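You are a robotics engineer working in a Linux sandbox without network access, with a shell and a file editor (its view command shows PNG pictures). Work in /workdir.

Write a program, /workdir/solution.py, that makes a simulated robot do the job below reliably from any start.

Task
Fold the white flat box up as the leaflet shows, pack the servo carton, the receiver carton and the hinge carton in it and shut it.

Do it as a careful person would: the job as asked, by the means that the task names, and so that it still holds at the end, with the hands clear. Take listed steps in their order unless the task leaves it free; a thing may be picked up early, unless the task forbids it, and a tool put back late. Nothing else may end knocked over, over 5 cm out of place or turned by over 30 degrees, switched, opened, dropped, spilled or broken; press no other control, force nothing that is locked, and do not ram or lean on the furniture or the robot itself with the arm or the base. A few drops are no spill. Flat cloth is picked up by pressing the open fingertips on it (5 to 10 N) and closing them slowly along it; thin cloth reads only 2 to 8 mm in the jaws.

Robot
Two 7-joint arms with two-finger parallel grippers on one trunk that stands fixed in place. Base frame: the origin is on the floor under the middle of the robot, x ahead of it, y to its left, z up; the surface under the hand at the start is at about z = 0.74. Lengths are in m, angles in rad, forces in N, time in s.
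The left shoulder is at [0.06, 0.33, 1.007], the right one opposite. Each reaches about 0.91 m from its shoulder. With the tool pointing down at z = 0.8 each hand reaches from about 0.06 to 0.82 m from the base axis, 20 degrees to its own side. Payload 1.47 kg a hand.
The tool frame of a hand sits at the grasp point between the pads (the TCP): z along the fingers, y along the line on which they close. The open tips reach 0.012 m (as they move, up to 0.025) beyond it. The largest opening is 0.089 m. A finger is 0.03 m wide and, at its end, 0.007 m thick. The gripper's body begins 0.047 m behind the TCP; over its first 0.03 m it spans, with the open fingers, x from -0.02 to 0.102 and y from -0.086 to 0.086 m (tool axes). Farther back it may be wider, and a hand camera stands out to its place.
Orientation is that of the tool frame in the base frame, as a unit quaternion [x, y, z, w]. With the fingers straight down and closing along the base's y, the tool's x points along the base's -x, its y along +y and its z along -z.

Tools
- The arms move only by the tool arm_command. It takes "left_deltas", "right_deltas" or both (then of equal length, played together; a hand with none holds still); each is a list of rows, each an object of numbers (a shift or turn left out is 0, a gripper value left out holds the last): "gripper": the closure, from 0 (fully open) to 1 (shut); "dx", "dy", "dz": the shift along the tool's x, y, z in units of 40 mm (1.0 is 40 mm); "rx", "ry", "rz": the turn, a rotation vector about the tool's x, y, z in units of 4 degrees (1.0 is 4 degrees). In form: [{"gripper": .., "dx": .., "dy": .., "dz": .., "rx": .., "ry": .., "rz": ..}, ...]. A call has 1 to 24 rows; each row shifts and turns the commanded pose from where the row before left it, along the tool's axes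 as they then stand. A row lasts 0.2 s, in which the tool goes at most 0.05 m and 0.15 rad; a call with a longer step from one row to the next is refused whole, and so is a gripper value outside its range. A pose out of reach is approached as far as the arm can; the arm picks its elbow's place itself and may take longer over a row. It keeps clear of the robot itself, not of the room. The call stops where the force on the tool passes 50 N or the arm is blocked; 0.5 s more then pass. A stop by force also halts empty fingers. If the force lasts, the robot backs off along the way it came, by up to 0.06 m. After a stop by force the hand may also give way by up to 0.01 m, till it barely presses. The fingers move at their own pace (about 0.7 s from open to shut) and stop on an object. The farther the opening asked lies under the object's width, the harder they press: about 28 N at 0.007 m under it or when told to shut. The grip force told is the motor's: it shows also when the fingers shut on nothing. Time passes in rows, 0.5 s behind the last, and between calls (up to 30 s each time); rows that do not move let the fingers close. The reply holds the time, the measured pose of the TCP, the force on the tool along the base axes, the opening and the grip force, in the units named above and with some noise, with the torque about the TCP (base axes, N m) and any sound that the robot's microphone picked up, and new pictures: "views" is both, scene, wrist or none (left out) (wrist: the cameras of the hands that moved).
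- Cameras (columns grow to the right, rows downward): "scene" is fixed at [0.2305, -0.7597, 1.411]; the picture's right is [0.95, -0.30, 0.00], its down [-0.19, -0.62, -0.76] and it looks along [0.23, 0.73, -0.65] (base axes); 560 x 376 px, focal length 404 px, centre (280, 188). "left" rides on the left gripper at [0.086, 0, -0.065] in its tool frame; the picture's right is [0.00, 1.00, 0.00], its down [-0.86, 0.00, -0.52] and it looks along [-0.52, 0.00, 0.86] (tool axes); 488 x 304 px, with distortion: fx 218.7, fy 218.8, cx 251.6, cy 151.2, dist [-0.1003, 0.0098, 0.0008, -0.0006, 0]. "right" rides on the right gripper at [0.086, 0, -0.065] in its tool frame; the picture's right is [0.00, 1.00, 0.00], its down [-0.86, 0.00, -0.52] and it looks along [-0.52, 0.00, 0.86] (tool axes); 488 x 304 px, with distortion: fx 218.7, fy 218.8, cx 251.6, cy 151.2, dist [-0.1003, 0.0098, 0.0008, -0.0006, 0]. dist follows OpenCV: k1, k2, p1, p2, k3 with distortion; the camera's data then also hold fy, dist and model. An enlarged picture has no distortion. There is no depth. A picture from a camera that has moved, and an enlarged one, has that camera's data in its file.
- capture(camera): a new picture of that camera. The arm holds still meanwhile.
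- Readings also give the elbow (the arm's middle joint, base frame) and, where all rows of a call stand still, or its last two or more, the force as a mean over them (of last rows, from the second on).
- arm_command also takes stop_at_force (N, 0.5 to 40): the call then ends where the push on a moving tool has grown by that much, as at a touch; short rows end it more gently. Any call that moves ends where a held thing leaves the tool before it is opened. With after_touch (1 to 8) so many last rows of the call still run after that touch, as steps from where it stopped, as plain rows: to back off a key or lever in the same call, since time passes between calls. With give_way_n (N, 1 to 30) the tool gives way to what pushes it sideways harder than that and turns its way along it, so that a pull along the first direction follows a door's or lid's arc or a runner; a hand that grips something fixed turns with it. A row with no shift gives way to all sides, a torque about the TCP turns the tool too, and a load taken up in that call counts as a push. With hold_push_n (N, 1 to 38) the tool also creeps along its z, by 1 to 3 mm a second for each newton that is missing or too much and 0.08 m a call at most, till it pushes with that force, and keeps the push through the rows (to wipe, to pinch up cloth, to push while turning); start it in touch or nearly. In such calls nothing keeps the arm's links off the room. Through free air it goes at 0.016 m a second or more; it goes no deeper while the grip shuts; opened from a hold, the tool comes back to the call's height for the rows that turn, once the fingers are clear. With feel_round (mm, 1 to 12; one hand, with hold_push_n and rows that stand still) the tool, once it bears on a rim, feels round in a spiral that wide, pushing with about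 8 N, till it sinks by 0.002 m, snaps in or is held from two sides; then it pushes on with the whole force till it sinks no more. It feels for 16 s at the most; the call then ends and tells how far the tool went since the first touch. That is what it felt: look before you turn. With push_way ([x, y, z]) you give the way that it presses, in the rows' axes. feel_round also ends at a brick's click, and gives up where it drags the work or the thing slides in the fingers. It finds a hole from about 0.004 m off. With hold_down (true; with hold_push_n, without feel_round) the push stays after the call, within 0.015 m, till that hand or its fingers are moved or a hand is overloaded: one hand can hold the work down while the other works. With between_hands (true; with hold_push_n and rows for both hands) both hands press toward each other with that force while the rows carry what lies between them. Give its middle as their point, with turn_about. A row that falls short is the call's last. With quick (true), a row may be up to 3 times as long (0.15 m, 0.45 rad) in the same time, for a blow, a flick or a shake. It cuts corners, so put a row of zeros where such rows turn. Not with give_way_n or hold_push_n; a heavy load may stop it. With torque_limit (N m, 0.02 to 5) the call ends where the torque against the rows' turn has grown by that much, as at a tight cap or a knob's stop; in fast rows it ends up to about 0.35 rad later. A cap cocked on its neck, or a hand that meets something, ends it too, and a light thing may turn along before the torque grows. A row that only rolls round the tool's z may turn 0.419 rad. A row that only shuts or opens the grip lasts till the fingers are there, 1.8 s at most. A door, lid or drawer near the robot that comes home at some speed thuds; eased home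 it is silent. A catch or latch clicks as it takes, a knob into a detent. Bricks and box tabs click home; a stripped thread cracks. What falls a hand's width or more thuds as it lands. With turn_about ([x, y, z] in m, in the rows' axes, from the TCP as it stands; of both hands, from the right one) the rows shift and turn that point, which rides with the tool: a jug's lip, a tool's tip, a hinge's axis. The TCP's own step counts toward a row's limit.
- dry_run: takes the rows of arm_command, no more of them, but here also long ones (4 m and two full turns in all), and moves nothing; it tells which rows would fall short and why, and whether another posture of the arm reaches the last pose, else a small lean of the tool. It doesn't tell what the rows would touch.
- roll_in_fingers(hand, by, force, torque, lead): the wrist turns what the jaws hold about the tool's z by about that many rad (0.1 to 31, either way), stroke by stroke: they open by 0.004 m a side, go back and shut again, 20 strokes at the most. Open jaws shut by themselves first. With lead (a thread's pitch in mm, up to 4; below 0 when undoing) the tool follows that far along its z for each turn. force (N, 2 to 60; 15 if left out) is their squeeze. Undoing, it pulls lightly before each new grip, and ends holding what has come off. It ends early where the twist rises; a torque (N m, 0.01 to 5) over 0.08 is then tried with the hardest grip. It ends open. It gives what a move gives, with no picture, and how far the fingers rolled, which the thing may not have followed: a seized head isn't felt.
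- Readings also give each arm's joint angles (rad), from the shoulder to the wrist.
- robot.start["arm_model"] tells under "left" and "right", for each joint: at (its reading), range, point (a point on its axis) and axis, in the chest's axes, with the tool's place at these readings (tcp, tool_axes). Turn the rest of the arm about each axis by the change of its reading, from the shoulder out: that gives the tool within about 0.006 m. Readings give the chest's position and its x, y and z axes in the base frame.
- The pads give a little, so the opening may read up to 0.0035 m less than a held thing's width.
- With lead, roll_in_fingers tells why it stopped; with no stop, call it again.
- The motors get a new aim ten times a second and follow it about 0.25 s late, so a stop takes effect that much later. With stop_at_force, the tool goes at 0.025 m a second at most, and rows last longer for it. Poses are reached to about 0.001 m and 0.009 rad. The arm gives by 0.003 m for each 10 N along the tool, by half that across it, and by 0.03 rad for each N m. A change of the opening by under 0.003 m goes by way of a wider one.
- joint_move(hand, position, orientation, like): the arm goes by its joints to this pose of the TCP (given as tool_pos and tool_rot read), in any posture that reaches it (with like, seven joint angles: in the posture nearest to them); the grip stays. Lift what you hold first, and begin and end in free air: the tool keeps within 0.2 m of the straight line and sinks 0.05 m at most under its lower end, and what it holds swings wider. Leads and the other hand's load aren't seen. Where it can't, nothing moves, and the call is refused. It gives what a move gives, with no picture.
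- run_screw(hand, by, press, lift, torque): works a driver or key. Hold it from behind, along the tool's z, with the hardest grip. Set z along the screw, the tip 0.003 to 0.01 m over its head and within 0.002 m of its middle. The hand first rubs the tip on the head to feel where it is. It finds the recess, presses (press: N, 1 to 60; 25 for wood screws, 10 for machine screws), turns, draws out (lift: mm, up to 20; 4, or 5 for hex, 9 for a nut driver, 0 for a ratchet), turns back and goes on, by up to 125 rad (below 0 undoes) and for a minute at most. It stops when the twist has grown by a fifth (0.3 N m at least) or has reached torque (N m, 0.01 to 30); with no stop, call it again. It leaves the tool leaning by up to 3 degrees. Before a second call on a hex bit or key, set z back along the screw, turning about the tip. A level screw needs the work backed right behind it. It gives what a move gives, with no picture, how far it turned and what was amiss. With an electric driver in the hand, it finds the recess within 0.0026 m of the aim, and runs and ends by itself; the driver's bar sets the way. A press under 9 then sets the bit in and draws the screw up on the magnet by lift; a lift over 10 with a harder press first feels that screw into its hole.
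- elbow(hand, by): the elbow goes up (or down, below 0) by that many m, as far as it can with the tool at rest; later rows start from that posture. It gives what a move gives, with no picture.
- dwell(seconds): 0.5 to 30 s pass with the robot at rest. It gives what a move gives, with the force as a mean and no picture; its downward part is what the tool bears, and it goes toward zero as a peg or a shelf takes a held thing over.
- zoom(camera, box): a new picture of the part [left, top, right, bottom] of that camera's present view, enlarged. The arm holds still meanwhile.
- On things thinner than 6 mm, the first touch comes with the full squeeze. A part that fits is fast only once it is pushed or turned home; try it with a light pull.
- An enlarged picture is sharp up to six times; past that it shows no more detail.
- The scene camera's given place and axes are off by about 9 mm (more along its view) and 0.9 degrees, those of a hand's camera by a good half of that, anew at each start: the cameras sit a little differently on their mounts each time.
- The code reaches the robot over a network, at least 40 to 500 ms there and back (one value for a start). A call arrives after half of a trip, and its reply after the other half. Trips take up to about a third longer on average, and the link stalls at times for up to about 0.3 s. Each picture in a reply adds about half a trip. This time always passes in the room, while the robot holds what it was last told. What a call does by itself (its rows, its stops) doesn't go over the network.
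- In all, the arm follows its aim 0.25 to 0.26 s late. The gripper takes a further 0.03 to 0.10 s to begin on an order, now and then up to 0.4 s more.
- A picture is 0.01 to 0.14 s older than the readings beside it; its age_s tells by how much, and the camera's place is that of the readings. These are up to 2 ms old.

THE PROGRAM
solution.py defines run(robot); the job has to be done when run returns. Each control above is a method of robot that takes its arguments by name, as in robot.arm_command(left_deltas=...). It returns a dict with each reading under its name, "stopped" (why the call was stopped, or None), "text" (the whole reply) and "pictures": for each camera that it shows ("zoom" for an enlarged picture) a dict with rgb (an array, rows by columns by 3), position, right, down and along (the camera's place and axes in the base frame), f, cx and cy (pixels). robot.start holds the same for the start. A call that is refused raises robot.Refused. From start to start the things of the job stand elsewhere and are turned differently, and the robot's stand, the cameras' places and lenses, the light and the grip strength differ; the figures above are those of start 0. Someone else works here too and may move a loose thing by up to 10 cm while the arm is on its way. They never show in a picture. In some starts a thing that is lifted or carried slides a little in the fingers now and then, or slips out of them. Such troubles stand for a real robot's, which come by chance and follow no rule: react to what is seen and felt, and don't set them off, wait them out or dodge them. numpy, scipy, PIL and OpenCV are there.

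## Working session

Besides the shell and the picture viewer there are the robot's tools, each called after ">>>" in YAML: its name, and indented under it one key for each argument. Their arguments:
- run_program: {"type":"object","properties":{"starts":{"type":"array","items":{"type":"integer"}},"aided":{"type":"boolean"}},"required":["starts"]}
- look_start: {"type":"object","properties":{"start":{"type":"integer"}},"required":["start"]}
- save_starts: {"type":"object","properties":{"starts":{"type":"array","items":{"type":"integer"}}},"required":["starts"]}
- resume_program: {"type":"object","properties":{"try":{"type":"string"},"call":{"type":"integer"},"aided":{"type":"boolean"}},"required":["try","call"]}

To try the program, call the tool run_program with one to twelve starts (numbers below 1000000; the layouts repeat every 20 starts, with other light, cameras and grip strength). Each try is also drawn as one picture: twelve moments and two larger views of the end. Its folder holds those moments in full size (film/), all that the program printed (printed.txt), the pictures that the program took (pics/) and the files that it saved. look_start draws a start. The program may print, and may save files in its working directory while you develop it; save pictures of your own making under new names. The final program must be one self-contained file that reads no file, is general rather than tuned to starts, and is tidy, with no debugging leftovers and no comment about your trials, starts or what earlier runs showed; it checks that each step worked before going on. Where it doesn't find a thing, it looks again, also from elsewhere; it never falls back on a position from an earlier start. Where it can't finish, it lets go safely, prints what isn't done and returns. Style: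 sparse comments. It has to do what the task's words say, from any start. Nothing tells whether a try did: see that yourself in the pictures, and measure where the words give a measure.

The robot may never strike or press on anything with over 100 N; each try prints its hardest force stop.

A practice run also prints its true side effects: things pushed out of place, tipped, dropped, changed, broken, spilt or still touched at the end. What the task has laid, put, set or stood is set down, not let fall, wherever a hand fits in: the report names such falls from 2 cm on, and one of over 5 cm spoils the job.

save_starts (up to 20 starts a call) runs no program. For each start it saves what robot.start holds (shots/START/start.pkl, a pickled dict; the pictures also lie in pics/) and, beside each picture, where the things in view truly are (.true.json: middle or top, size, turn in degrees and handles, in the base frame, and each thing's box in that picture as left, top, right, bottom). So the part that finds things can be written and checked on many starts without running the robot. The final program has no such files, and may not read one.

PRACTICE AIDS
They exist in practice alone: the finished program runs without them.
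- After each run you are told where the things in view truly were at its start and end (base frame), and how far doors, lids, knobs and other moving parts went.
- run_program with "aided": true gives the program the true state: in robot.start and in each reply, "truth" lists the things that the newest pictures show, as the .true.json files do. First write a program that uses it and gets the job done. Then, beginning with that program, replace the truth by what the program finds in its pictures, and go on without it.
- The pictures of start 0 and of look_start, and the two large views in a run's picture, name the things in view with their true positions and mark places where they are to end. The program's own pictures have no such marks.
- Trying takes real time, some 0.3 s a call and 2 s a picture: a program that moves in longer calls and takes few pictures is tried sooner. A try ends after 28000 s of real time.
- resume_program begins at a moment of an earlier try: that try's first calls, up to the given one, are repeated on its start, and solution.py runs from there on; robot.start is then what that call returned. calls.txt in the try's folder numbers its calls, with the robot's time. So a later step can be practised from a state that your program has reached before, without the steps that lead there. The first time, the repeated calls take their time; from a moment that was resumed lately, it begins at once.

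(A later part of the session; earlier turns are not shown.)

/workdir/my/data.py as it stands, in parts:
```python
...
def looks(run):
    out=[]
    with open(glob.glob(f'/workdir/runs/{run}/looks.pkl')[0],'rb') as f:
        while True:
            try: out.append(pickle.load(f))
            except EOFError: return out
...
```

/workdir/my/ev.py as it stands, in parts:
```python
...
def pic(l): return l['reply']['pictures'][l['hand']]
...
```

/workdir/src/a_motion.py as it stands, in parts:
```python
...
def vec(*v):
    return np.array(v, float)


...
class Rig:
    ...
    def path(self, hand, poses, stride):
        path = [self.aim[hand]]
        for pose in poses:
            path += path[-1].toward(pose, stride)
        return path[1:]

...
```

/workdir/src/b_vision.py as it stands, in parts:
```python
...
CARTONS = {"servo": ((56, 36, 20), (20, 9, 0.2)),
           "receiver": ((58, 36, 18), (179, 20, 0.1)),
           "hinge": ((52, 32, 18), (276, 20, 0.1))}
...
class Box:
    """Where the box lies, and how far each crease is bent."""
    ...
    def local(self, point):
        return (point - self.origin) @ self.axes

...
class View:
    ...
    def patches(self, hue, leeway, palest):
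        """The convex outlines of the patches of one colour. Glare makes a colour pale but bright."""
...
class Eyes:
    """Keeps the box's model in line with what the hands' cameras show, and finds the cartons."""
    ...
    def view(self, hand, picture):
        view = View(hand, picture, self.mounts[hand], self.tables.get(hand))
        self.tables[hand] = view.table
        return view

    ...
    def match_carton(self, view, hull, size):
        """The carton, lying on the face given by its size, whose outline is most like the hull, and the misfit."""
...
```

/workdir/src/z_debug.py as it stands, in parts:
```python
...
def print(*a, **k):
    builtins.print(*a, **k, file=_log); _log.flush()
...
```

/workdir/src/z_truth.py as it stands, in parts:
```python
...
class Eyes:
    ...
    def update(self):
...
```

```bash
cd /workdir && cat src/b_vision.py
```

```text
# Size; hue, its leeway and the depth of colour.
CARTONS = {"servo": ((56, 36, 20), (20, 9, 0.2)),
           "receiver": ((58, 36, 18), (179, 20, 0.1)),
           "hinge": ((52, 32, 18), (276, 20, 0.1))}


def lattice(xs, ys):
    return np.array([(x, y, 0) for y in ys for x in xs], float)


def mirrored(*half):
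    return [*half, *[(-x, y) for x, y in half[::-1]]]


def cut_pattern():
    """For each panel: its parent, the heading and distance of its crease, and its flat outline."""
    panels = {
        "floor": (None, 0, 0, mirrored((96.5, -81.7), (96.5, 81.7))),
        "front": ("floor", 90, 81.7, mirrored((97.8, 81.7), (97.8, 134.7))),
        "top": ("front", 90, 134.7, mirrored((93.5, 134.7), (93.5, 141.4))),
        "inner": ("top", 90, 141.4, mirrored((93.5, 141.4), (91, 192), (70, 192), (68, 195), (35, 195), (33, 192))),
        "back": ("floor", -90, 81.7, mirrored((97, -134.5), (97, -81.7))),
        "lid": ("back", -90, 134.5, mirrored((92.6, -287.4), (92.6, -134.5))),
        "flap": ("lid", -90, 287.4, mirrored((76, -331.7), (88, -287.4)))}
    side = np.array([(96.5, -78.3), (149.8, -78.3), (149.8, 78.3), (96.5, 78.3)])
    ear = np.array([(99.3, 78.3), (148, 78.3), (148, 118), (137.5, 138), (99.3, 138)])
    wing = np.array([(92.6, -282.2), (137.5, -264.2), (137.5, -190.5), (128, -172.3), (119, -158.7), (110, -149.2),
                     (101, -143.4), (92.6, -141.5)])
    for sx in (-1, 1):
        panels["side", sx] = ("floor", 90 - 90 * sx, 96.5, (side * (sx, 1))[::sx])
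        panels["wing", sx] = ("lid", 90 - 90 * sx, 92.6, (wing * (sx, 1))[::sx])
        for sy in (-1, 1):
            panels["ear", sx, sy] = (("side", sx), 90 * sy, 78.3, (ear * (sx, sy))[::sx * sy])
    return panels


class Box:
    """Where the box lies, and how far each crease is bent."""

    def __init__(self):
        self.panels = cut_pattern()
        self.origin, self.yaw = vec(0, 0, TABLE), 0.0
        self.bend = dict.fromkeys(self.panels, 0.0)
        self.slack = dict.fromkeys(self.panels, 0.2)
        self.sheet = np.full((1400, 1400), 255, np.uint8)
        rim = []
        for k, (*_, outline) in enumerate(self.panels.values()):
            corners = np.c_[outline, np.zeros(len(outline))]
            cv2.fillPoly(self.sheet, [np.round(2 * corners[:, :2] + 700).astype(np.int32)], k)
            for a, b in zip(corners, np.roll(corners, -1, 0)):
                length = np.linalg.norm(b - a)
                n = int(length / 5)
                rim += [(k, a + (b - a) * (i + 0.5) / n, np.cross(b - a, Z) / length) for i in range(n)]
        self.owner, self.rim, self.outward = map(np.array, zip(*rim))
        self.cut = self.panel_at(self.rim + self.outward) == 255

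    @property
    def axes(self):
        return turn(Z, self.yaw)

    def place(self, point):
        return self.origin + point @ self.axes.T

    def local(self, point):
        return (point - self.origin) @ self.axes

    def room(self, points):
        """How far inside the walls the points are."""
        return np.min(vec(96.5, 78) - np.abs(self.local(points)[..., :2]), -1)

    def expect(self, panel, bend, slack=12.0):
        self.bend[panel], self.slack[panel] = bend, slack

    def panel_at(self, flat):
        cell = np.clip(np.round(2 * flat[:, :2] + 700), 0, 1399).astype(int)
        return self.sheet[cell[:, 1], cell[:, 0]]

    @property
    def state(self):
        return np.r_[self.origin[:2], self.yaw, list(self.bend.values())]

    @state.setter
    def state(self, values):
        self.origin, self.yaw = vec(*values[:2], TABLE), values[2]
        self.bend = dict(zip(self.panels, values[3:]))

    def frames(self, state):
        """The rotations and shifts that take the panels from the flat pattern into the room."""
        frames = {"floor": (turn(Z, state[2]), vec(*state[:2], TABLE + 1.5))}
        for (name, (parent, out, distance, _)), bend in zip(self.panels.items(), state[3:]):
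            if parent:
                axes, shift = frames[parent]
                bent = axes @ turn(heading(out - 90), bend)
                frames[name] = bent, shift + (axes - bent) @ heading(out) * distance
        return [np.array(part) for part in zip(*frames.values())]

    def in_room(self, state, owner, flat):
        axes, shift = (part[owner] for part in self.frames(state))
        return np.einsum("nij,nj->ni", axes, flat) + shift

    def nearest_card(self, eye, points):
        """How far toward each rim point, as a fraction, a ray first meets another panel."""
        nearest = np.full(len(points), np.inf)
        for k, (axes, shift) in enumerate(zip(*self.frames(self.state))):
            start, rays = (eye - shift) @ axes, (points - eye) @ axes
            share = -start[2] / (rays[:, 2] + 1e-9)
            hit = (self.panel_at(start + share[:, None] * rays) == k) & (share > 0) & (self.owner != k)
            nearest[hit] = np.minimum(nearest, share)[hit]
        return nearest

    def edges(self, eye):
        """What shows from there: the outline against the table, and raised cut edges seen face on.

        Gives each point's panel, its flat place, the direction across the edge and its kind."""
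        axes = self.frames(self.state)[0][self.owner]
        points = self.in_room(self.state, self.owner, self.rim)
        sight = np.einsum("nji,nj->ni", axes, points - eye)
        ahead = np.sum(sight * self.outward, 1)
        across = (self.outward * sight[:, 2:] - Z * ahead[:, None]) * np.sign(sight[:, 2:])
        across /= np.linalg.norm(across, axis=1, keepdims=True) + 1e-9
        aside = np.einsum("nij,nj->ni", axes, across)
        outline = np.all([np.isinf(self.nearest_card(eye, points + d * aside)) for d in (1.0, 3.5, 7.0)], 0)
        ridge = (self.cut & (ahead < 0) & (np.abs(across[:, 2]) > 0.65) & (points[:, 2] > TABLE + 10)
                 & (self.nearest_card(eye, points) > 0.997))
        brink = self.rim + 1.5 * np.where(self.cut[:, None], Z * np.sign(across), across)
        index = np.r_[np.flatnonzero(outline), np.flatnonzero(ridge)]
        return (self.owner[index], np.vstack([brink[outline], self.rim[ridge]]), aside[index],
                np.arange(len(index)) >= outline.sum())


class Carton:
    def __init__(self, centre, yaw, size):
        self.centre, self.yaw, self.size = centre, yaw, size

    def corners(self):
        signs = np.array(list(np.ndindex(2, 2, 2))) - 0.5
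        return self.centre + (signs * self.size) @ turn(Z, self.yaw).T

    def distance(self, points):
        beyond = np.abs((points - self.centre) @ turn(Z, self.yaw)) - vec(*self.size) / 2
        return np.linalg.norm(np.maximum(beyond[:, :2], 0), axis=1).min()

    def is_like(self, other):
        return np.linalg.norm((self.centre - other.centre)[:2]) < 12 and abs(sin(self.yaw - other.yaw)) < 0.25


class View:
    """A picture from a hand's camera. Card is warmer in colour than the table, however it is lit."""

    def __init__(self, hand, picture, mount, table=None):
        self.hand, self.picture, self.mount = hand, picture, mount
        self.position = 1000 * vec(*picture["position"])
        self.axes = np.array([picture[key] for key in ("right", "down", "along")], float).T
        rgb = cv2.GaussianBlur(np.asarray(picture["rgb"], "f4"), (0, 0), 0.8) + 2
        warmth, light = np.log(rgb[..., 0] / rgb[..., 2]), rgb.max(2)
        if table is None:
            lit = light > 0.4 * np.percentile(light, 90)
            level = np.percentile(warmth[lit], 10)
            for _ in range(4):
                near = lit & (np.abs(warmth - level) < 0.045)
                level = np.median(warmth[near])
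            table = np.median(rgb[near] / light[near, None], 0) * np.median(light[near])
        self.table = table
        warmth -= np.log(table[0] / table[2])
        self.warmth = np.where(light > 248, np.maximum(warmth, 0.15), warmth)
        self.light = light / table.max()
        self.hue, self.saturation, _ = cv2.split(cv2.cvtColor(rgb / table, cv2.COLOR_RGB2HSV))

    @property
    def eye(self):
        return self.position + self.axes @ self.mount[:3]

    def project(self, points, mount=None):
        mount, lens = self.mount if mount is None else mount, self.picture
        local = ((points - self.position) @ self.axes - mount[:3]) @ turn(mount[3:], 1)
        depth = np.maximum(local[..., 2], 1)
        x, y = local[..., 0] / depth, local[..., 1] / depth
        k1, k2, p1, p2, k3 = lens.get("dist", np.zeros(5))
        r2 = x * x + y * y
        gain = 1 + r2 * (k1 + r2 * (k2 + r2 * k3)) + 2 * (p1 * y + p2 * x)
        return np.stack([lens["cx"] + lens["f"] * (x * gain + p2 * r2),
                         lens["cy"] + lens.get("fy", lens["f"]) * (y * gain + p1 * r2)], -1)

    def ground(self, pixel, z):
        """The point at this height that shows at the pixel."""
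        sight = self.axes @ vec(pixel[0] - self.picture["cx"], pixel[1] - self.picture["cy"], self.picture["f"])
        guess = self.eye + sight * (z - self.eye[2]) / min(sight[2], -30)
        return vec(*least_squares(lambda p: self.project(vec(*p, z)) - pixel, guess[:2]).x, z)

    def patches(self, hue, leeway, palest):
        """The convex outlines of the patches of one colour. Glare makes a colour pale but bright."""
        depth = (self.saturation * np.clip(self.light / 1.5, 0.45, 1)
                 * (np.abs(self.hue - hue) < leeway) * (self.light > 0.2))
        for mask in (depth > palest + 0.12, depth > palest, (depth > palest) | (self.light > 1.4)):
            mask = cv2.morphologyEx(cv2.medianBlur(mask.astype("u1"), 3), cv2.MORPH_CLOSE, np.ones((5, 5)))
            for contour in cv2.findContours(mask, cv2.RETR_EXTERNAL, cv2.CHAIN_APPROX_SIMPLE)[0]:
                hull = cv2.convexHull(contour)[:, 0]
                if cv2.contourArea(hull) < 80 or hull.min() < 2 or np.any(hull.max(0) + 3 > mask.shape[::-1]):
                    continue
                core, body, halo = (cv2.fillConvexPoly(0 * mask, (k * hull + (1 - k) * hull.mean(0)).astype("i4"), 1) > 0
                                    for k in (0.6, 1.15, 1.5))
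                light, saturation = self.light[core], self.saturation[core]
                hole = (light < 0.5 * np.percentile(light, 70)) & (saturation < 0.8 * np.percentile(saturation, 70))
                wood = (np.abs(self.hue - hue) < 20) & (self.saturation > 0.3) & (self.light > 0.25)
                if (hole.mean() < 0.015 and wood[halo & ~body].mean() < 0.25
                        and np.all(np.percentile(depth[body], (75, 97)) > (palest, palest + 0.08))):
                    yield hull

    @staticmethod
    def sample(image, pixels):
        return cv2.remap(image, np.clip(pixels, -9, 9999).astype("f4"), None, cv2.INTER_LINEAR, borderValue=np.nan)

    def share(self, mask, points):
        """The share of the points that show within the mask."""
        return np.nan_to_num(self.sample(mask.astype("f4"), self.project(points[None]))).mean()

    def search(self, pixels, normals, ridge, reach):
        """How far along each normal the edge really lies, and whether the place is open to view."""
        offsets = np.arange(-reach - 5, reach + 6)
        lines = pixels[:, None] + offsets[:, None] * normals[:, None]
        along = normals[:, None, ::-1] * (1, -1)
        warmth, light = (np.mean([self.sample(image, lines + d * along) for d in (-1.5, 0, 1.5)], 0)
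                         for image in (self.warmth, self.light))

        def at(values, d):
            return values[:, 4 + d:values.shape[1] - 4 + d]

        glow = warmth * light
        step = (at(glow, -1) - at(glow, 1)) / at(light, -3)
        is_step = ((at(warmth, -3) > at(warmth, 3) + 0.06) & (at(warmth, 3) < 0.11) & (at(warmth, -3) > 0.07)
                   & (at(warmth, 3) > -0.1) & (at(light, -4) > 0.45))
        crest = at(warmth, 0) - np.maximum(at(warmth, -4), at(warmth, 4))
        is_crest = (crest > 0.04) & (at(warmth, 0) > 0.2) & (np.minimum(at(light, -4), at(light, 4)) > 0.3)
        shape = np.where(ridge[:, None], at(warmth, 0), at(glow, -1) - at(glow, 1))
        strength = np.where(ridge[:, None], crest * is_crest, step * is_step)[:, 1:-1]
        before, here, after = shape[:, :-2], shape[:, 1:-1], shape[:, 2:]
        with np.errstate(all="ignore"):
            place = offsets[5:-5] + 0.5 * (before - after) / (before - 2 * here + after)
        peak = (here > before) & (here >= after) & (strength > 0.015)
        score = np.where(peak, np.minimum(strength, 0.1) / (1 + (2 * offsets[5:-5] / reach) ** 2), 0)
        best = np.arange(len(pixels)), score.argmax(1)
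        return np.where(score[best] > 0, place[best], np.nan), light[:, reach + 1:reach + 10].min(1) > 0.42


class Eyes:
    """Keeps the box's model in line with what the hands' cameras show, and finds the cartons."""

    def __init__(self, robot, box):
        self.robot, self.box = robot, box
        self.mounts = {hand: np.zeros(6) for hand in HANDS}
        self.tables, self.doubt = {}, {}

    def view(self, hand, picture):
        view = View(hand, picture, self.mounts[hand], self.tables.get(hand))
        self.tables[hand] = view.table
        return view

    def look(self, hand):
        return self.view(hand, self.robot.capture(camera=hand)["pictures"][hand])

    def scan(self, view):
        """Tries the box's outline at every place and turn in front of the robot."""
        box = self.box
        box.origin, box.yaw = TABLE * Z, 0.0
        owner, flat, aside, ridge = box.edges(view.eye)
        points, aside = (box.in_room(box.state, owner, flat) - box.origin)[~ridge][::4], aside[~ridge][::4]
        card = cv2.blur(((view.warmth > 0.07) & (view.light > 0.55)).astype("f4"), (3, 3))
        grid = box.origin + lattice(range(260, 640, 10), range(-380, 140, 10))[:, None]
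        best = -np.inf, box.origin, box.yaw
        for yaw in range(-45, 46, 3):
            inside, outside = (np.nan_to_num(view.sample(card, view.project(grid + (points + d * aside) @ turn(Z, yaw).T)),
                                             nan=float(d > 0)) for d in (-8, 8))
            score = np.sum(inside * (1 - outside), 1)
            if score.max() > best[0]:
                best = score.max(), grid[score.argmax(), 0], yaw
        _, box.origin, box.yaw = best

    def track(self, view, panel=None, drift=5.0):
        """Fits the box, trying other bends of the panel if need be. False if the box is not there."""
        box, before = self.box, self.box.state
        best = self.fit([view], drift) + 0.03, box.state, self.doubt
        if panel and self.doubt[panel] > 3:
            for bend in range(0, 121, 20):
                box.state = before
                box.bend[panel] = bend
                best = max(best, (self.fit([view], drift), box.state, self.doubt), key=lambda fit: fit[0])
        share, box.state, self.doubt = best
        if share < 0.48:
            box.state = before
            return False
        for name in box.panels:
            if self.doubt[name] < 3:
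                box.slack[name] = min(box.slack[name], 4.0)
        return True

    def fit(self, views, drift=5.0, calibrate=False):
        """Fits the box, and if asked the cameras' mounts. Gives the share of its edges that were found."""
        box, n = self.box, len(self.box.state)
        prior = np.r_[box.state, np.zeros(12)]
        spread = np.r_[drift, drift, drift / 3, list(box.slack.values()), np.tile([5, 5, 8, 0.6, 0.6, 0.6], 2) * calibrate]
        free, values = np.flatnonzero(spread > 0.25), np.r_[box.state, *self.mounts.values()]

        def misses(values):
            mounts = dict(zip(HANDS, values[n:].reshape(2, 6)))
            return np.concatenate([np.sum((view.project(box.in_room(values[:n], *model), mounts[view.hand]) - target) * normal, 1)
                                   for view, model, target, normal in matches])

        for reach in (26, 18, 12, 7, 4, 4):
            matches, open_to_view = [], []
            for view in views:
                owner, flat, aside, ridge = box.edges(view.eye)
                spots = box.in_room(values[:n], owner, flat)
                pixels = view.project(spots)
                along = view.project(spots + np.cross(aside, spots - view.eye) / 300) - pixels
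                normals = along[:, ::-1] * (-1, 1) / (np.linalg.norm(along, axis=1, keepdims=True) + 1e-9)
                offset, clear = view.search(pixels, normals, ridge, reach)
                seen = np.isfinite(offset)
                matches.append((view, (owner[seen], flat[seen]), (pixels + offset[:, None] * normals)[seen], normals[seen]))
                open_to_view.append(seen | clear)
                view.debug = pixels, normals, offset, clear, ridge, owner, flat, spots
            miss = misses(values)
            slopes = np.stack([(misses(values + 0.01 * np.eye(len(values))[k]) - miss) / 0.01 for k in free], 1)
            change, stiff = np.zeros(len(free)), np.diag(spread[free] ** -2.0)
            for width in np.geomspace(reach / 2, max(reach / 6, 0.8), 6):
                weight = 0.25 / (1 + ((miss + slopes @ change) / width) ** 2) ** 2
                normal = slopes.T @ (weight[:, None] * slopes) + stiff
                change = np.linalg.solve(normal, stiff @ (prior - values)[free] - slopes.T @ (weight * miss))
            values[free] += change
            box.state = values[:n]
            for hand, mount in zip(HANDS, values[n:].reshape(2, 6)):
                self.mounts[hand][:] = mount
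        spread[free] = np.sqrt(np.diag(np.linalg.inv(normal)))
        self.doubt = dict(zip(["x", "y", "yaw", *box.panels], spread))
        found = np.sum(np.abs(miss + slopes @ change) < 2)
        return found / max(np.concatenate(open_to_view).sum(), 40)

    def match_carton(self, view, hull, size):
        """The carton, lying on the face given by its size, whose outline is most like the hull, and the misfit."""
        def carton(p):
            return Carton(vec(*p[:2], middle[2]), p[2], size)

        def misses(p):
            return (view.project(carton(p).corners()) @ ways).max(0) - (hull @ ways).max(0)

        ways = np.array([heading(a)[:2] for a in range(0, 360, 15)]).T
        middle = view.ground(hull.mean(0), TABLE + size[2] / 2)
        middle[2] += 3 * (self.box.room(middle) > 0)
        yaw = min(range(0, 180, 15), key=lambda yaw: np.ptp(misses((*middle[:2], yaw)).reshape(2, -1).sum(0)))
        best = least_squares(misses, (*middle[:2], yaw), loss="soft_l1", max_nfev=15)
        return np.sqrt(np.mean(best.fun ** 2)) * np.linalg.norm(middle - view.eye) / view.picture["f"], carton(best.x)

    def find_carton(self, view, name):
        (length, width, height), colour = CARTONS[name]
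        fits = [(np.inf, None)]
        for hull in view.patches(*colour):
            for size, handicap in ((length, width, height), 0), ((length, height, width), 1.5):
                misfit, carton = self.match_carton(view, hull, size)
                # One that has fallen by a wall may lean on it, or be partly hidden.
                if misfit + handicap < (9 if self.box.room(carton.centre) > -50 else 5):
                    fits.append((misfit + handicap, carton))
        return min(fits, key=lambda fit: fit[0])[1]

    @staticmethod
    def table_edge(views):
        """How far ahead the dark floor gives way to the table."""
        xs = np.arange(120, 360, 4)
        grid = lattice(xs, range(-400, 500, 10)).reshape(-1, len(xs), 3) + TABLE * Z
        votes = 0
        for view in views:
            floor, table = (view.project(grid + d * X) for d in (2, 18))
            votes += np.sum((view.sample(view.light, floor) < 0.7) & (np.abs(view.sample(view.light, table) - 1) < 0.2), 0)
        return xs[np.convolve(votes, np.ones(4), "same").argmax()]
```

```bash
cd /workdir && cat src/a_motion.py; cat my/r_drop.py; cat src/z_debug.py
```

```text
"""Folds a flat mailer box, packs three cartons into it and shuts it.

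Lengths are in mm, angles in degrees, forces in N. The box frame lies on the table under the
middle of the box's floor: y points to the front wall, x to the side that is far from the robot.
"""
import re
from contextlib import suppress
from functools import partial
from itertools import product

import cv2
import numpy as np
from scipy.optimize import least_squares
from scipy.spatial.transform import Rotation

HANDS = ("left", "right")
X, Y, Z = np.eye(3)
OPEN = 88.6
TABLE = 740.0
SHOULDER = {"left": np.array([60.0, 330.0, 0.0]), "right": np.array([60.0, -330.0, 0.0])}


class Failed(Exception):
    pass


def sin(a):
    return np.sin(np.radians(a))


def cos(a):
    return np.cos(np.radians(a))


def vec(*v):
    return np.array(v, float)


def turn(axis, angle):
    return Rotation.from_rotvec(np.radians(angle) * np.asarray(axis, float)).as_matrix()


def heading(angle):
    return vec(cos(angle), sin(angle), 0)


def steps(a, b, size):
    """Values after a, up to b, at most size apart."""
    return np.linspace(a, b, int(np.ceil(abs(b - a) / size - 1e-9)) + 1)[1:]


def stance(camera, lean=0.0, toward=0.0):
    """Fingers down, the camera on the given heading, the wrist leaning toward another."""
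    return turn(np.cross(Z, heading(toward)), lean) @ turn(Z, camera) @ np.diag([1.0, -1.0, -1.0])


def tip_reach(gap):
    """How far the fingertips stand beyond the TCP; the fingers swing on 55 mm links."""
    return np.sqrt(55.0 ** 2 - (gap / 2 - 9) ** 2) - 29.95


def outward(hand, point):
    """The level direction from the hand's shoulder to a point."""
    way = (point - SHOULDER[hand]) * (X + Y)
    return way / np.linalg.norm(way)


class Pose:
    """A hand's place, given by the point midway between its fingertips."""

    def __init__(self, tip, axes, gap):
        self.tip, self.axes, self.gap = np.array(tip, float), axes, gap

    @property
    def tcp(self):
        return self.tip - tip_reach(self.gap) * self.axes[:, 2]

    def moved(self, by):
        return Pose(self.tip + by, self.axes, self.gap)

    def at_height(self, z):
        return self.moved(Z * (TABLE + z - self.tip[2]))

    def with_gap(self, gap):
        return Pose(self.tip, self.axes, gap)

    def toward(self, other, stride, least=1):
        spin = Rotation.from_matrix(self.axes.T @ other.axes).as_rotvec()
        way = max(np.linalg.norm(other.tip - self.tip), np.linalg.norm(other.tcp - self.tcp))
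        n = max(least, int(np.ceil(max(way / stride, np.degrees(np.linalg.norm(spin)) / 7) - 1e-6)))
        return [Pose(self.tip + (other.tip - self.tip) * k / n,
                     self.axes @ Rotation.from_rotvec(spin * k / n).as_matrix(), other.gap)
                for k in range(1, n + 1)]


class Rig:
    """Moves the hands by absolute poses."""

    def __init__(self, robot):
        self.robot = robot
        self.reply = robot.start
        self.clicks = 0
        self.laden = False
        self.aim = {hand: self.pose(hand) for hand in HANDS}

    def call(self, control, **arguments):
        """Runs a control and tells why it was stopped, if it was."""
        self.reply = getattr(self.robot, control)(**arguments)
        self.clicks += sum(line.count("click") for line in self.reply["text"].splitlines() if line.startswith("heard"))
        if self.reply["stopped"]:
            self.aim = {hand: self.pose(hand) for hand in HANDS}
        return self.reply["stopped"]

    def pose(self, hand):
        axes = Rotation.from_quat(self.reply[hand + "_tool_rot"]).as_matrix()
        gap = float(np.clip(1000 * self.reply[hand + "_finger_gap"], 0, OPEN))
        return Pose(1000 * vec(*self.reply[hand + "_tool_pos"]) + tip_reach(gap) * axes[:, 2], axes, gap)

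    def force(self, hand):
        return vec(*self.reply.get(hand + "_mean force", self.reply[hand + "_wrist_force"]))

    def rows(self, hand, poses):
        rows, last = [], self.aim[hand]
        for pose in poses:
            shift = last.axes.T @ (pose.tcp - last.tcp) / 40
            spin = Rotation.from_matrix(last.axes.T @ pose.axes).as_rotvec(degrees=True) / 4
            row = dict(zip(("dx", "dy", "dz", "rx", "ry", "rz"), np.r_[shift, spin].round(7).tolist()))
            if pose.gap != last.gap:
                row["gripper"] = float(np.clip(1 - pose.gap / OPEN, 0, 1))
            rows.append(row)
            last = pose
        return rows

    def play(self, paths, resumes=3):
        """Plays one pose a row. Raises Failed where an arm is stopped or falls short."""
        n = max(map(len, paths.values()))
        paths = {hand: path + [path[-1]] * (n - len(path)) for hand, path in paths.items()}
        while n:
            size, before = int(np.ceil(n / np.ceil(n / 24))), dict(self.aim)
            rows = {hand + "_deltas": self.rows(hand, path[:size]) for hand, path in paths.items()}
            stopped, text = self.call("arm_command", **rows), self.reply["text"]
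            if stopped and (self.laden or not resumes or "left the tool" not in text):
                raise Failed(f"an arm was stopped: {stopped}")
            if stopped:
                # Card that slides off one of two fingers ends the call, and both arms go slack.
                done = int(re.search(r"row (\d+)", f"{text} row {size}").group(1)) - 1
                rest = {hand: paths.get(hand, [before[hand]] * n)[done:] for hand in HANDS}
                self.play({hand: self.path(hand, path[:1], 6.0) for hand, path in rest.items()}, resumes - 1)
                return self.play(rest, resumes - 1)
            for hand, path in paths.items():
                self.aim[hand] = path[size - 1]
            for hand, path in paths.items():
                if hand + " hand out of reach" in text:
                    self.aim[hand] = self.pose(hand)
                    if np.linalg.norm(self.aim[hand].tip - path[size - 1].tip) > 8:
                        raise Failed(f"the {hand} hand fell short")
            paths, n = {hand: path[size:] for hand, path in paths.items()}, n - size

    def path(self, hand, poses, stride):
        path = [self.aim[hand]]
        for pose in poses:
            path += path[-1].toward(pose, stride)
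        return path[1:]

    def move(self, hand, *poses, stride=25.0, still=0):
        path = self.path(hand, poses, stride)
        self.play({hand: path + [path[-1]] * still})

    def together(self, *pairs, stride=25.0, still=0):
        """Moves both hands in step."""
        paths = {hand: [self.aim[hand]] for hand in HANDS}
        for pair in pairs:
            n = max(len(paths[hand][-1].toward(pair[hand], stride)) for hand in HANDS)
            for hand, path in paths.items():
                path += path[-1].toward(pair[hand], stride, n)
        self.play({hand: path[1:] + [path[-1]] * still for hand, path in paths.items()})

    def feel(self, hand, *poses, stride=4.0):
        """Moves, then gives the mean force on the tool."""
        self.move(hand, *poses, stride=stride, still=3)
        return self.force(hand)

    def grope(self, hand, pose):
        """Goes slowly toward the pose, and stops at a touch."""
        if not self.call("arm_command", stop_at_force=4, **{hand + "_deltas": self.rows(hand, self.path(hand, [pose], 2.5))}):
            self.aim[hand] = pose

    def wait(self, seconds):
        self.call("dwell", seconds=seconds)

    def jump(self, hand, pose):
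        """Goes there by the joints, with the elbow up."""
        side = np.sign(SHOULDER[hand][1])
        out = outward(hand, pose.tip)
        base = -side * np.arctan2(out[1], out[0])
        wrist = (base + side * np.arctan2(pose.axes[1, 0], pose.axes[0, 0]) + np.pi) % (2 * np.pi) - np.pi
        if abs(pose.gap - self.aim[hand].gap) > 0.5:
            self.move(hand, self.aim[hand].with_gap(pose.gap))
        self.call("joint_move", hand=hand, position=(pose.tcp / 1000).tolist(),
                  orientation=Rotation.from_matrix(pose.axes).as_quat().tolist(),
                  like=[float(base), 0.2, 0.0, 2.1, 0.0, 0.9, float(wrist)])
        if self.reply["stopped"]:
            raise Failed(f"an arm was stopped: {self.reply['stopped']}")
        self.aim[hand] = pose

    def rise(self, hand, height=110.0):
        """Takes the load off the hand and lifts it."""
        now = self.pose(hand)
        if now.tip[2] < TABLE + height - 5:
            now = now.with_gap(min(OPEN, self.aim[hand].gap + 12))
            self.move(hand, now, now.moved(6 * Z), now.at_height(height))

    def withdraw(self, hand):
        """Lets go, and draws the fingers out from whatever they are in or under."""
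        now = self.pose(hand)
        now = now.with_gap(min(OPEN, now.gap + 14))
        self.move(hand, now, stride=8, still=2)
        if now.tip[2] < TABLE + 200:
            self.move(hand, now.moved(-70 * now.axes[:, 2]), stride=12)
        self.rise(hand, 280)

    def travel(self, hand, pose, height=110.0):
        """Goes to a place above the pose."""
        self.rise(hand, height)
        pose = pose.at_height(max(height, pose.tip[2] - TABLE))
        try:
            self.jump(hand, pose)
        except self.robot.Refused:
            self.move(hand, pose)

    def downward(self, hand):
        """Which way to shift the aim so that the springy arm presses straight down."""
        return -0.4 * outward(hand, self.aim[hand].tip) - Z

    def press(self, hand, pose, force):
        """Comes down to the pose, where the hand should touch, and presses."""
        self.feel(hand, pose, pose.moved(5 * self.downward(hand)), stride=6)
        self.bear(hand, force)

    def bear(self, hand, force):
        push = self.force(hand)
        for _ in range(7):
            if abs(push[2] - force) < 3:
                return
            give = np.clip((self.pose(hand).tcp - self.aim[hand].tcp)[2] / max(push[2], 1), 0.15, 0.7)
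            depth = np.clip((force - push[2]) * give, -6, 10 if push[2] > 3 else 4)
            push = self.feel(hand, self.aim[hand].moved(depth * self.downward(hand) + 0.4 * push * (X + Y)))
        raise Failed(f"the {hand} hand found nothing firm to press on")
def run(robot):
    j = restore(robot, RUN, CALL); rig = j.rig
    for name, x, y, cam in DROPS:
        view, (carton,) = j.find_cartons(name)
        j.packed = [c for c in j.packed if np.linalg.norm(c.centre - carton.centre) > 25]
        j.approach(name, view, carton); j.pick(name); j.carry(name, j.source); j.carry(name, j.at((x, y, 0), stance(cam), 0))
        rig.laden = False; rig.move('left', rig.aim['left'].with_gap(70), still=8)
        t = truth(rig.robot.capture(camera='left')).get(name + ' carton'); n = rig.robot.n
        builtins.print('DROP', name, x, y, cam, '->', t and (j.box.local(1000 * vec(*t['centre'])).round().tolist(), t['yaw'], t['tilt']), 'call', n); print('DROP', x, y)
        try: j.attempt(partial(j.pack, name))
        except j.troubles as e: builtins.print('   FAILED', e); j.let_go(); break
        t = truth(rig.robot.last).get(name + ' carton')
        builtins.print('   now', t and (j.box.local(1000 * vec(*t['centre'])).round().tolist(), t['yaw'], t['tilt']), rig.robot.n - n, 'calls', _seen['box'])

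# ---------------- debugging only
import builtins, time, pickle
np.set_printoptions(suppress=True, precision=1, linewidth=200)
_log = open('log.txt', 'w')
def print(*a, **k):
    builtins.print(*a, **k, file=_log); _log.flush()
def truth(rep):
    return {t['name'].replace('white flat box ', '').replace('white flat ', ''): t for t in rep.get('truth', [])}
def ang(rep):
    T = truth(rep)
    return ' '.join(f"{''.join(w[0] for w in n.split())}={t['now']:.0f}" for n, t in sorted(T.items()) if 'now' in t and abs(t['now']) > 0.6) + (f" box {T['box']['centre']} {(T['box']['yaw'])%360-180} tilt {T['box']['tilt']}" if 'box' in T else '')
STRICT = False
class Spy:
    def __init__(s, robot):
        s.r = robot; s.start = robot.start; s.Refused = robot.Refused; s.n = 0; s.last = robot.start
    def __getattr__(s, name):
        f = getattr(s.r, name)
        def call(**k):
            try: rep = f(**k)
            except s.Refused as e:
                print('   REFUSED', name, str(e)[:200]); raise
            s.n += 1; s.last = rep
            ex = [l[:190] for l in rep['text'].split('\n') if 'click' in l or 'sound' in l or not l.startswith(('left_', 'right_', 'chest', 'time_s', 'left joints', 'right joints', 'stops so far')) and 'as much as was asked' not in l]
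            if ex and name in ('arm_command', 'joint_move', 'dwell'): 
                print('   NOTE', s.n, ex)
                if STRICT and any('limit' in l or 'out of reach' in l for l in ex): raise Failed(ex[0][:80])
            return rep
        return call
def zoom_at(robot, cam, pic, P, half):
    d = np.array(P) / 1000 - pic['position']; z = d @ pic['along']
    u = pic['cx'] + pic['f'] * (d @ pic['right']) / z; v = pic['cy'] + pic['f'] * (d @ pic['down']) / z
    w = pic['f'] * half / 1000 / z; H, W = (376, 560) if cam == 'scene' else (304, 488); h = w * H / W
    return robot.zoom(camera=cam, box=[int(max(0, u - w)), int(max(0, v - h)), int(min(W, u + w)), int(min(H, v + h))])

import sys
JOB = []
_seen = {}
def note(hand=None, tag=''):
    if not JOB: return
    j = JOB[0]; rig = j.rig; B = j.box.axes
    f = sys._getframe(1)
    while f.f_back and not (isinstance(f.f_locals.get('self'), Job) or f.f_code.co_name == 'run'): f = f.f_back
    s = f'[{rig.robot.n}] {f.f_code.co_name}:{f.f_lineno - f.f_code.co_firstlineno} {tag}'
    if hand:
        p = rig.pose(hand); fmt = lambda v: '(' + ','.join(f'{x:.1f}' for x in v) + ')'
        s += f" {hand[0]} {fmt(B.T @ (p.tip - j.box.origin))} g{p.gap:.0f} F{fmt(B.T @ rig.force(hand))}"
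    T = truth(rig.robot.last)
    now = {''.join(w[0] for w in n.split()): f"{t['now']:.0f}".replace('-0', '0') for n, t in sorted(T.items()) if 'now' in t}
    if 'box' in T: b = T['box']; now['box'] = f"{b['centre'][0]*1000:.0f},{b['centre'][1]*1000:.0f},{b['yaw']%360-180:.0f}"; now['tilt'] = f"{b['tilt']:.0f}"
    s += ' ' + ' '.join(f'{k}={v}' for k, v in now.items() if _seen.get(k, '0') != v); _seen.update(now)
    print(s)
_feel = Rig.feel
def _feel2(self, hand, *a, **k):
    F = _feel(self, hand, *a, **k); note(hand); return F
Rig.feel = _feel2
_jump = Rig.jump
def _jump2(self, hand, *a, **k):
    _jump(self, hand, *a, **k); note(None, 'jump ' + hand[0])
Rig.jump = _jump2
ABB={'fw':'front','wt':'top','iw':'inner','bw':'back','l':'lid','lf':'flap','ls':('side',1),'rs':('side',-1),'llw':('wing',1),'rlw':('wing',-1),'lfe':('ear',1,1),'lbe':('ear',1,-1),'rfe':('ear',-1,1),'rbe':('ear',-1,-1)}
def _tags():
    f = sys._getframe(2); tags = []
    while f and f.f_code.co_name not in ('run', 'attempt'): tags.append(f.f_code.co_name); f = f.f_back
    return '/'.join(t for t in tags[::-1] if t not in ('look', 'hover', 'fold_until', 'overbend', 'step2', 'track', 'raise_panel') and t[0] != '_')
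_init = Job.__init__
def _init2(self, robot):
    _init(self, Spy(robot)); JOB.append(self)
Job.__init__ = _init2
_N = [0]
_look = Eyes.look
def _look2(self, hand):
    v = _look(self, hand); note(None, 'look %d' % _N[0]); _N[0] += 1
    with open('looks.pkl', 'ab') as o:
        pickle.dump(dict(tag=_tags(), call=self.robot.n, hand=hand, reply=self.robot.last, seen=dict(_seen), prior=self.box.state, slack=dict(self.box.slack),
                         mounts={h: m.copy() for h, m in self.mounts.items()}, tables=dict(self.tables), edge=JOB[0].table_edge, packed=[vars(c) for c in JOB[0].packed]), o)
    return v
Eyes.look = _look2
_fit = Eyes.fit
def _fit2(self, views, *a, **k):
    q = _fit(self, views, *a, **k); b = self.box; T = truth(self.robot.last)
    e = ' err ' + str(b.state[:3] - (T['box']['centre'][0] * 1000, T['box']['centre'][1] * 1000, T['box']['yaw'] % 360 - 180)) if 'box' in T else ''
    print(f'   FIT {_tags()} q{q:.2f} {b.state[:3]}{e}', ' '.join(f'{a}~{b.bend[p]:.0f}' + (f'({b.bend[p] - float(_seen[a]):+.0f})' if a in _seen else '') for a, p in ABB.items() if b.slack[p] > 1 and self.doubt[p] < 3))
    return q
Eyes.fit = _fit2
_fc = Eyes.find_carton
def _fc2(self, view, name):
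    c = _fc(self, view, name); t = truth(self.robot.last).get(name + ' carton')
    print('   CARTON', name, c and (c.centre, round(c.yaw), c.size), t and (t['centre'], t['yaw'], t['tilt']))
    return c
Eyes.find_carton = _fc2
_att = Job.attempt
def _att2(self, step):
    def step2():
        try: return step()
        except self.troubles as e:
            import traceback; print(traceback.format_exc(limit=-4)); builtins.print('TROUBLE', self.rig.robot.n, str(e)[:150]); self.rig.robot.capture(camera='scene'); raise
    _att(self, step2); note(None, 'STAGE DONE')
Job.attempt = _att2
_run = run
def run(robot):
    try: _run(robot)
    finally: builtins.print(_seen, 'calls', JOB[0].rig.robot.n, open('log.txt').read().splitlines()[-1][:200])
def restore(robot, run, call):
    j = Job(robot); L = []
    with open(f'/workdir/runs/{run}/looks.pkl', 'rb') as f, suppress(EOFError):
        while True: L.append(pickle.load(f))
    l = next((l for l in L if l['call'] > call), L[-1])
    j.box.state = l['prior']; j.box.slack = l['slack']; j.eyes.mounts = l['mounts']; j.eyes.tables = l['tables']; j.table_edge = l['edge']; j.packed = [Carton(**c) for c in l.get('packed', [])]
    return j
```

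```bash
cd /workdir && cat my/data.py my/show.py my/cs6.py; ls runs | tail -20; sed -n 335,385p src/c_job.py
```

```text
import pickle,glob,numpy as np,cv2
def looks(run):
    out=[]
    with open(glob.glob(f'/workdir/runs/{run}/looks.pkl')[0],'rb') as f:
        while True:
            try: out.append(pickle.load(f))
            except EOFError: return out
def sheet(ims,cols,name='my/m.png',scale=1):
    ims=[cv2.resize(i,None,fx=scale,fy=scale,interpolation=cv2.INTER_AREA) for i in ims]
    h,w=max(i.shape[0] for i in ims),max(i.shape[1] for i in ims)
    S=np.zeros((-(-len(ims)//cols)*h,cols*w,3),np.uint8)
    for k,i in enumerate(ims): S[k//cols*h:k//cols*h+i.shape[0],k%cols*w:k%cols*w+i.shape[1]]=i if i.ndim==3 else i[...,None]
    cv2.imwrite('/workdir/'+name,S[...,::-1])
def label(im,t):
    im=np.ascontiguousarray(im).copy(); cv2.putText(im,t,(3,16),0,.55,(255,255,0),1,cv2.LINE_AA); return im
import sys; sys.path.insert(0,'/workdir/my')
from ev import *
L=looks(sys.argv[1]); name=sys.argv[2]; ims=[]
for k in map(int,sys.argv[3:]):
    l=L[k]; box=Box(); e=Eyes(None,box); box.state=l['prior']; e.mounts=l['mounts']; e.tables=l['tables']; v=e.view(l['hand'],pic(l))
    im=np.ascontiguousarray(v.picture['rgb']).copy()
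    if name in CARTONS:
        c=e.find_carton(v,name)
        if c: cv2.polylines(im,[cv2.convexHull(v.project(c.corners()).round().astype('i4'))],True,(0,255,0))
    else:
        box.slack=l['slack']; e.fit([v]); im=draw(v,s=1)
    ims.append(label(im,str(k)))
sheet(ims,4)
import sys; sys.path.insert(0,'/workdir/my')
from ev import *
n=bad=miss=0
for run in sys.argv[1:]:
    run=run.split('/')[-1]; T={}
    for k,l in enumerate(looks(run)):
        now={t['name']:t for t in l['reply'].get('truth',[])}; T.update(now)
        if not('pack' in l['tag'] or 'find_cartons' in l['tag']): continue
        box=Box(); e=Eyes(None,box); box.state=l['prior']; e.mounts=l['mounts']; e.tables=l['tables']; v=e.view(l['hand'],pic(l))
        for name in CARTONS:
            c=e.find_carton(v,name); t=T[name+' carton']; n+=1
            if c and np.linalg.norm(c.centre-1000*vec(*t['centre']))>8: bad+=1; print(run,k,l['tag'],name,c.centre,c.size,t['centre'])
            if not c: miss+=1
print(n,bad,miss)
045_start7
045_start8
046_start7
047_start7
048_start7
049_start7
050_start11
050_start13
050_start14
050_start15
050_start2
050_start4
051_start0
051_start16
051_start17
051_start18
051_start19
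051_start9
052_start16
053_start9
            rig.bear("right", 35)
        rig.wait(3)
        rig.move("right", rig.pose("right").with_gap(0), *way[::-1])

    def nudge_side(self, sx):
        """Pushes a side upright, so that its ear no longer props up the top of the front wall."""
        def pad(x):
            return self.at((sx * (x - 20), -45, 35), stance(-90, 25, -90), 40)

        rig = self.rig
        rig.travel("right", pad(112))
        rig.move("right", pad(112))
        for x in (99, 97.5, 96):
            if sx * rig.feel("right", pad(x))[0] > 4 or rig.clicks:
                break
        rig.move("right", pad(108))

    def latch_front(self):
        """With the double wall loosely between the fingers, the tilted palm presses its top down."""
        rig, hand, tilted = self.rig, "left", stance(0, 45, 180)
        rig.feel(hand, self.at((20, 78.6, 18), stance(0), 0))
        rig.feel(hand, self.at((20, 78.6, 18), stance(0), 20))
        rig.feel(hand, self.at((-10, 78.6, 30), tilted, 20), stride=8)
        rig.feel(hand, self.at((-10, 78.6, 28), tilted, 8.5))
        rig.press(hand, self.at((-10, 78.6, 18), tilted, 8.5), 25)
        self.press_top()
        if not rig.clicks:
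            for sx in (-1, 1):
                self.nudge_side(sx)
            self.press_top()
        rig.feel(hand, rig.pose(hand).with_gap(8.5), stride=8)
        rig.feel(hand, self.at((-10, 78.6, 22), tilted, 40))
        rig.rise(hand, 160)

    def fold_front(self):
        rig, box = self.rig, self.box
        self.park("left")
        self.hold("right", -24, 28, 70)
        if box.bend["front"] < 10:
            for sx in (1, -1):
                self.fold_ear("left", sx, 1)
            crease = Crease(self, (0, 138), 90, 0)
            self.fold_until("inner", 55, 121, partial(self.raise_panel, "left", "inner", crease, crease, 53),
                            ("left", 60, 170, 0))
        if box.bend["top"] < 30 or box.bend["front"] < 75:
            rig.clicks = 0
            self.roll_front()
        else:
            astride = self.at((20, 70, 18), stance(0), 60)
            rig.travel("left", astride)
            rig.move("left", astride, stride=10)
```

```bash
cd /workdir && cat my/ev.py | head -40; cat > my/hy.py <<'E'
import sys; sys.path.insert(0,'/workdir/my')
from ev import *
run=sys.argv[1]; name=sys.argv[2]; T={}
for k,l in enumerate(looks(run)):
    now={t['name']:t for t in l['reply'].get('truth',[])}; T.update(now)
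    box=Box(); e=Eyes(None,box); box.state=l['prior']; e.mounts=l['mounts']; e.tables=l['tables']; v=e.view(l['hand'],pic(l))
    (length,width,height),colour=CARTONS[name]; t=T[name+' carton']; tc=1000*vec(*t['centre'])
    s=f"{k} {l['tag'][-22:]} eye{box.local(v.eye).round()} true{box.local(tc).round()} t{t['tilt']:.0f}"
    for size in (length,width,height),(length,height,width):
        r=[e.match_carton(v,h,size) for h in v.patches(*colour)]
        if r:
            m,c=min(r,key=lambda x:x[0]); s+=f" | {m:.1f} {(c.centre-tc).round()}"
    print(s)
E
python3 my/hy.py 053_start9 servo
```

```text
import sys,time; sys.path.insert(0,'/workdir/my')
from data import *
exec(open('/workdir/src/a_motion.py').read()+open('/workdir/src/b_vision.py').read())
np.set_printoptions(suppress=True,precision=1,linewidth=200)
ABB={'fw':'front','wt':'top','iw':'inner','bw':'back','l':'lid','lf':'flap','ls':('side',1),'rs':('side',-1),'llw':('wing',1),'rlw':('wing',-1),'lfe':('ear',1,1),'lbe':('ear',1,-1),'rfe':('ear',-1,1),'rbe':('ear',-1,-1)}
def pic(l): return l['reply']['pictures'][l['hand']]
def draw(v,t='',s=2):
    im=cv2.resize(v.picture['rgb'],None,fx=s,fy=s,interpolation=cv2.INTER_CUBIC)
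    px,n,off,clear,ridge=v.debug[:5]
    for p,nn,o,c,r in zip(px,n,off,clear,ridge):
        if not(0<p[0]<488 and 0<p[1]<304): continue
        q=tuple(np.round((p+.5)*s-.5).astype(int).tolist())
        col=((0,255,255) if r else (0,255,0)) if abs(o)<2 else (255,0,0) if c or np.isfinite(o) else (0,0,255)
        cv2.circle(im,q,1,col,-1)
    return label(im,t)
def calibrated(L,n=8):
    box=Box(); e=Eyes(None,box); V=[e.view(l['hand'],pic(l)) for l in L[:n]]
    box.origin=vec(430,-150,TABLE); t=time.time(); e.scan(V[1]); s0=box.state[:3]-L[0]['box']; t1=time.time()
    q1=e.fit(V[1:2],15); s1=box.state[:3]-L[0]['box']
    q=e.fit(V,15,True)
    print('scan',s0,'fit',s1,round(q1,2),'cal',box.state[:3]-L[0]['box'],round(q,2),{h:m.round(2) for h,m in e.mounts.items()},round(t1-t,1),round(time.time()-t1,1))
    return box,e,V
if __name__=='__main__':
    for run in sys.argv[1:]:
        box,e,V=calibrated(looks(run))
    sheet([draw(v) for v in V[:6]],2)
0 find_cartons/overview eye[-192.  239.  372.] true[-100.  172.   10.] t0 | 1.7 [ 1. -2.  0.] | 2.1 [-2. -0.  8.]
1 approach eye[-20. 205. 192.] true[-100.  172.   10.] t0 | 1.1 [-1. -2.  0.] | 4.1 [4. 0. 8.]
2 approach eye[-23. 206. 146.] true[-100.  172.   10.] t0 | 1.1 [-2. -1.  0.] | 4.5 [5. 1. 8.]
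3 /find_cartons/overview eye[-192.  239.  372.] true[ 0. 52. 21.] t90 | 7.4 [  9. -11.  -8.] | 5.2 [ 3. -5.  0.]
4 pack/approach eye[  3. 133. 186.] true[ 0. 52. 21.] t90 | 5.6 [ -0. -15.  -8.] | 4.3 [-0. -5.  0.]
5 pack/approach eye[ -0. 122. 139.] true[ 0. 52. 21.] t90 | 6.0 [  1. -18.  -8.] | 5.4 [-0. -5.  0.]
6 pack/approach eye[  0. 121. 187.] true[ 0. 52. 21.] t90 | 4.8 [  0. -13.  -8.] | 2.8 [-0. -3.  0.]
7 pack/approach eye[ -0. 135. 187.] true[ 0. 52. 21.] t90 | 5.5 [  1. -15.  -8.] | 4.2 [ 0. -5.  0.]
8 pack/approach eye[  1. 123. 186.] true[ 0. 52. 21.] t90 | 4.9 [  0. -12.  -8.] | 3.2 [ 0. -3.  0.]
9 find_box/overview eye[-210. -136.  379.] true[ 0. 52. 21.] t90 | 4.2 [ 7.  8. -8.] | 1.9 [2. 3. 0.]
10 /find_cartons/overview eye[-191.  240.  372.] true[ 0. 51. 21.] t90 | 7.6 [  9. -10.  -8.] | 5.4 [ 4. -5.  0.]
11 pack/approach eye[  4. 133. 187.] true[ 0. 51. 21.] t90 | 5.6 [ -0. -15.  -8.] | 4.3 [-0. -5.  0.]
12 pack/approach eye[  1. 123. 139.] true[ 0. 51. 21.] t90 | 5.6 [  0. -16.  -8.] | 5.7 [-0. -5.  0.]
13 pack eye[ 34.   2. 163.] true[-36.  -1.  96.] t90 | 39.0 [-61.  -6. -86.] | 34.6 [-56.  -3. -78.]
14 pack/inspect eye[ 98.   3. 202.] true[-37.  -2.  21.] t90 | 1.5 [-10.  -1.  -8.] | 1.2 [-1. -1.  0.]
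15 find_cartons/overview eye[-192.  241.  372.] true[-38.  -1.  21.] t90 | 4.6 [ 7. -9. -8.] | 1.5 [ 3. -3.  0.]
16 approach eye[-31. -91. 192.] true[-38.  -1.  21.] t90 | 4.5 [ 0.  8. -8.] | 1.3 [0. 2. 0.]
17 approach eye[-33. -87. 145.] true[-38.  -1.  21.] t90 | 4.4 [-0.  9. -8.] | 0.9 [0. 2. 0.]
18 /find_cartons/overview eye[-192.  241.  371.] true[ 4. 95. 18.] t90 | 4.5 [ 8. -5. -8.] | 1.8 [ 3. -2.  0.]
19 pack/approach eye[ 10. 190. 187.] true[ 4. 95. 18.] t90 | 2.5 [-0. -9. -8.] | 1.3 [-0. -1.  0.]
20 pack/approach eye[  5. 183. 141.] true[ 4. 95. 18.] t90 | 1.7 [  0. -10.  -8.] | 1.2 [ 0. -1.  0.]
21 find_box/overview eye[-211. -134.  379.] true[ 4. 95. 18.] t90 | 14.3 [17. 26. -8.] | 13.2 [10. 19.  0.]
22 /find_cartons/overview eye[-189.  241.  372.] true[ 5. 95. 18.] t90 | 4.6 [ 8. -6. -8.] | 2.1 [ 2. -2.  0.]
23 pack/approach eye[ 12. 190. 187.] true[ 5. 95. 18.] t90 | 2.5 [-0. -9. -8.] | 1.3 [ 0. -1.  0.]
24 pack/approach eye[  9. 182. 140.] true[ 5. 95. 18.] t90 | 1.7 [ -0. -10.  -8.] | 1.1 [ 0. -1.  0.]
25 find_box/overview eye[-211. -134.  379.] true[ 4. 97. 18.] t90 | 12.2 [12. 21. -8.] | 10.6 [ 8. 16.  0.]
26 /find_cartons/overview eye[-147.  258.  372.] true[33. 97. 18.] t90 | 4.6 [ 8. -6. -8.] | 1.9 [ 3. -2.  0.]
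27 pack/approach eye[ 31.  17. 187.] true[33. 97. 18.] t90 | 7.8 [-1. 19. -8.] | 6.4 [-0.  9.  0.]
28 pack/approach eye[ 28.  29. 186.] true[33. 97. 18.] t90 | 8.3 [-0. 14. -8.] | 5.4 [-0.  7.  0.]
29 pack/approach eye[ 29.  27. 186.] true[33. 97. 18.] t90 | 7.8 [-1. 16. -8.] | 5.5 [0. 7. 0.]
30 pack/approach eye[ 30.  26. 140.] true[33. 97. 18.] t90 | 8.8 [-2. 28. -8.] | 8.6 [-1. 17.  0.]
31 pack/approach eye[ 30.  38. 186.] true[33. 97. 18.] t90 | 6.7 [-0. 14. -8.] | 4.4 [0. 5. 0.]
32 find_box/overview eye[-201. -114.  379.] true[33. 97. 18.] t90 | 12.1 [12. 21. -8.] | 10.6 [ 8. 16.  0.]
33 /find_cartons/overview eye[-148.  258.  372.] true[33. 97. 18.] t90 | 4.6 [ 9. -6. -8.] | 1.9 [ 4. -2.  0.]
34 pack/approach eye[ 33.  17. 187.] true[33. 97. 18.] t90 | 7.8 [-1. 18. -8.] | 6.4 [-0.  9.  0.]
35 pack/approach eye[ 29.  28. 187.] true[33. 97. 18.] t90 | 7.2 [-0. 15. -8.] | 5.4 [-0.  6.  0.]
36 pack/approach eye[ 30.  26. 187.] true[33. 97. 18.] t90 | 7.5 [-1. 17. -8.] | 5.6 [0. 6. 0.]
37 pack/approach eye[ 31.  26. 139.] true[33. 97. 18.] t90 | 9.0 [-2. 28. -8.] | 8.7 [ 0. 16.  0.]
38 pack/approach eye[ 31.  38. 186.] true[33. 97. 18.] t90 | 6.6 [-0. 12. -8.] | 4.4 [0. 4. 0.]
```

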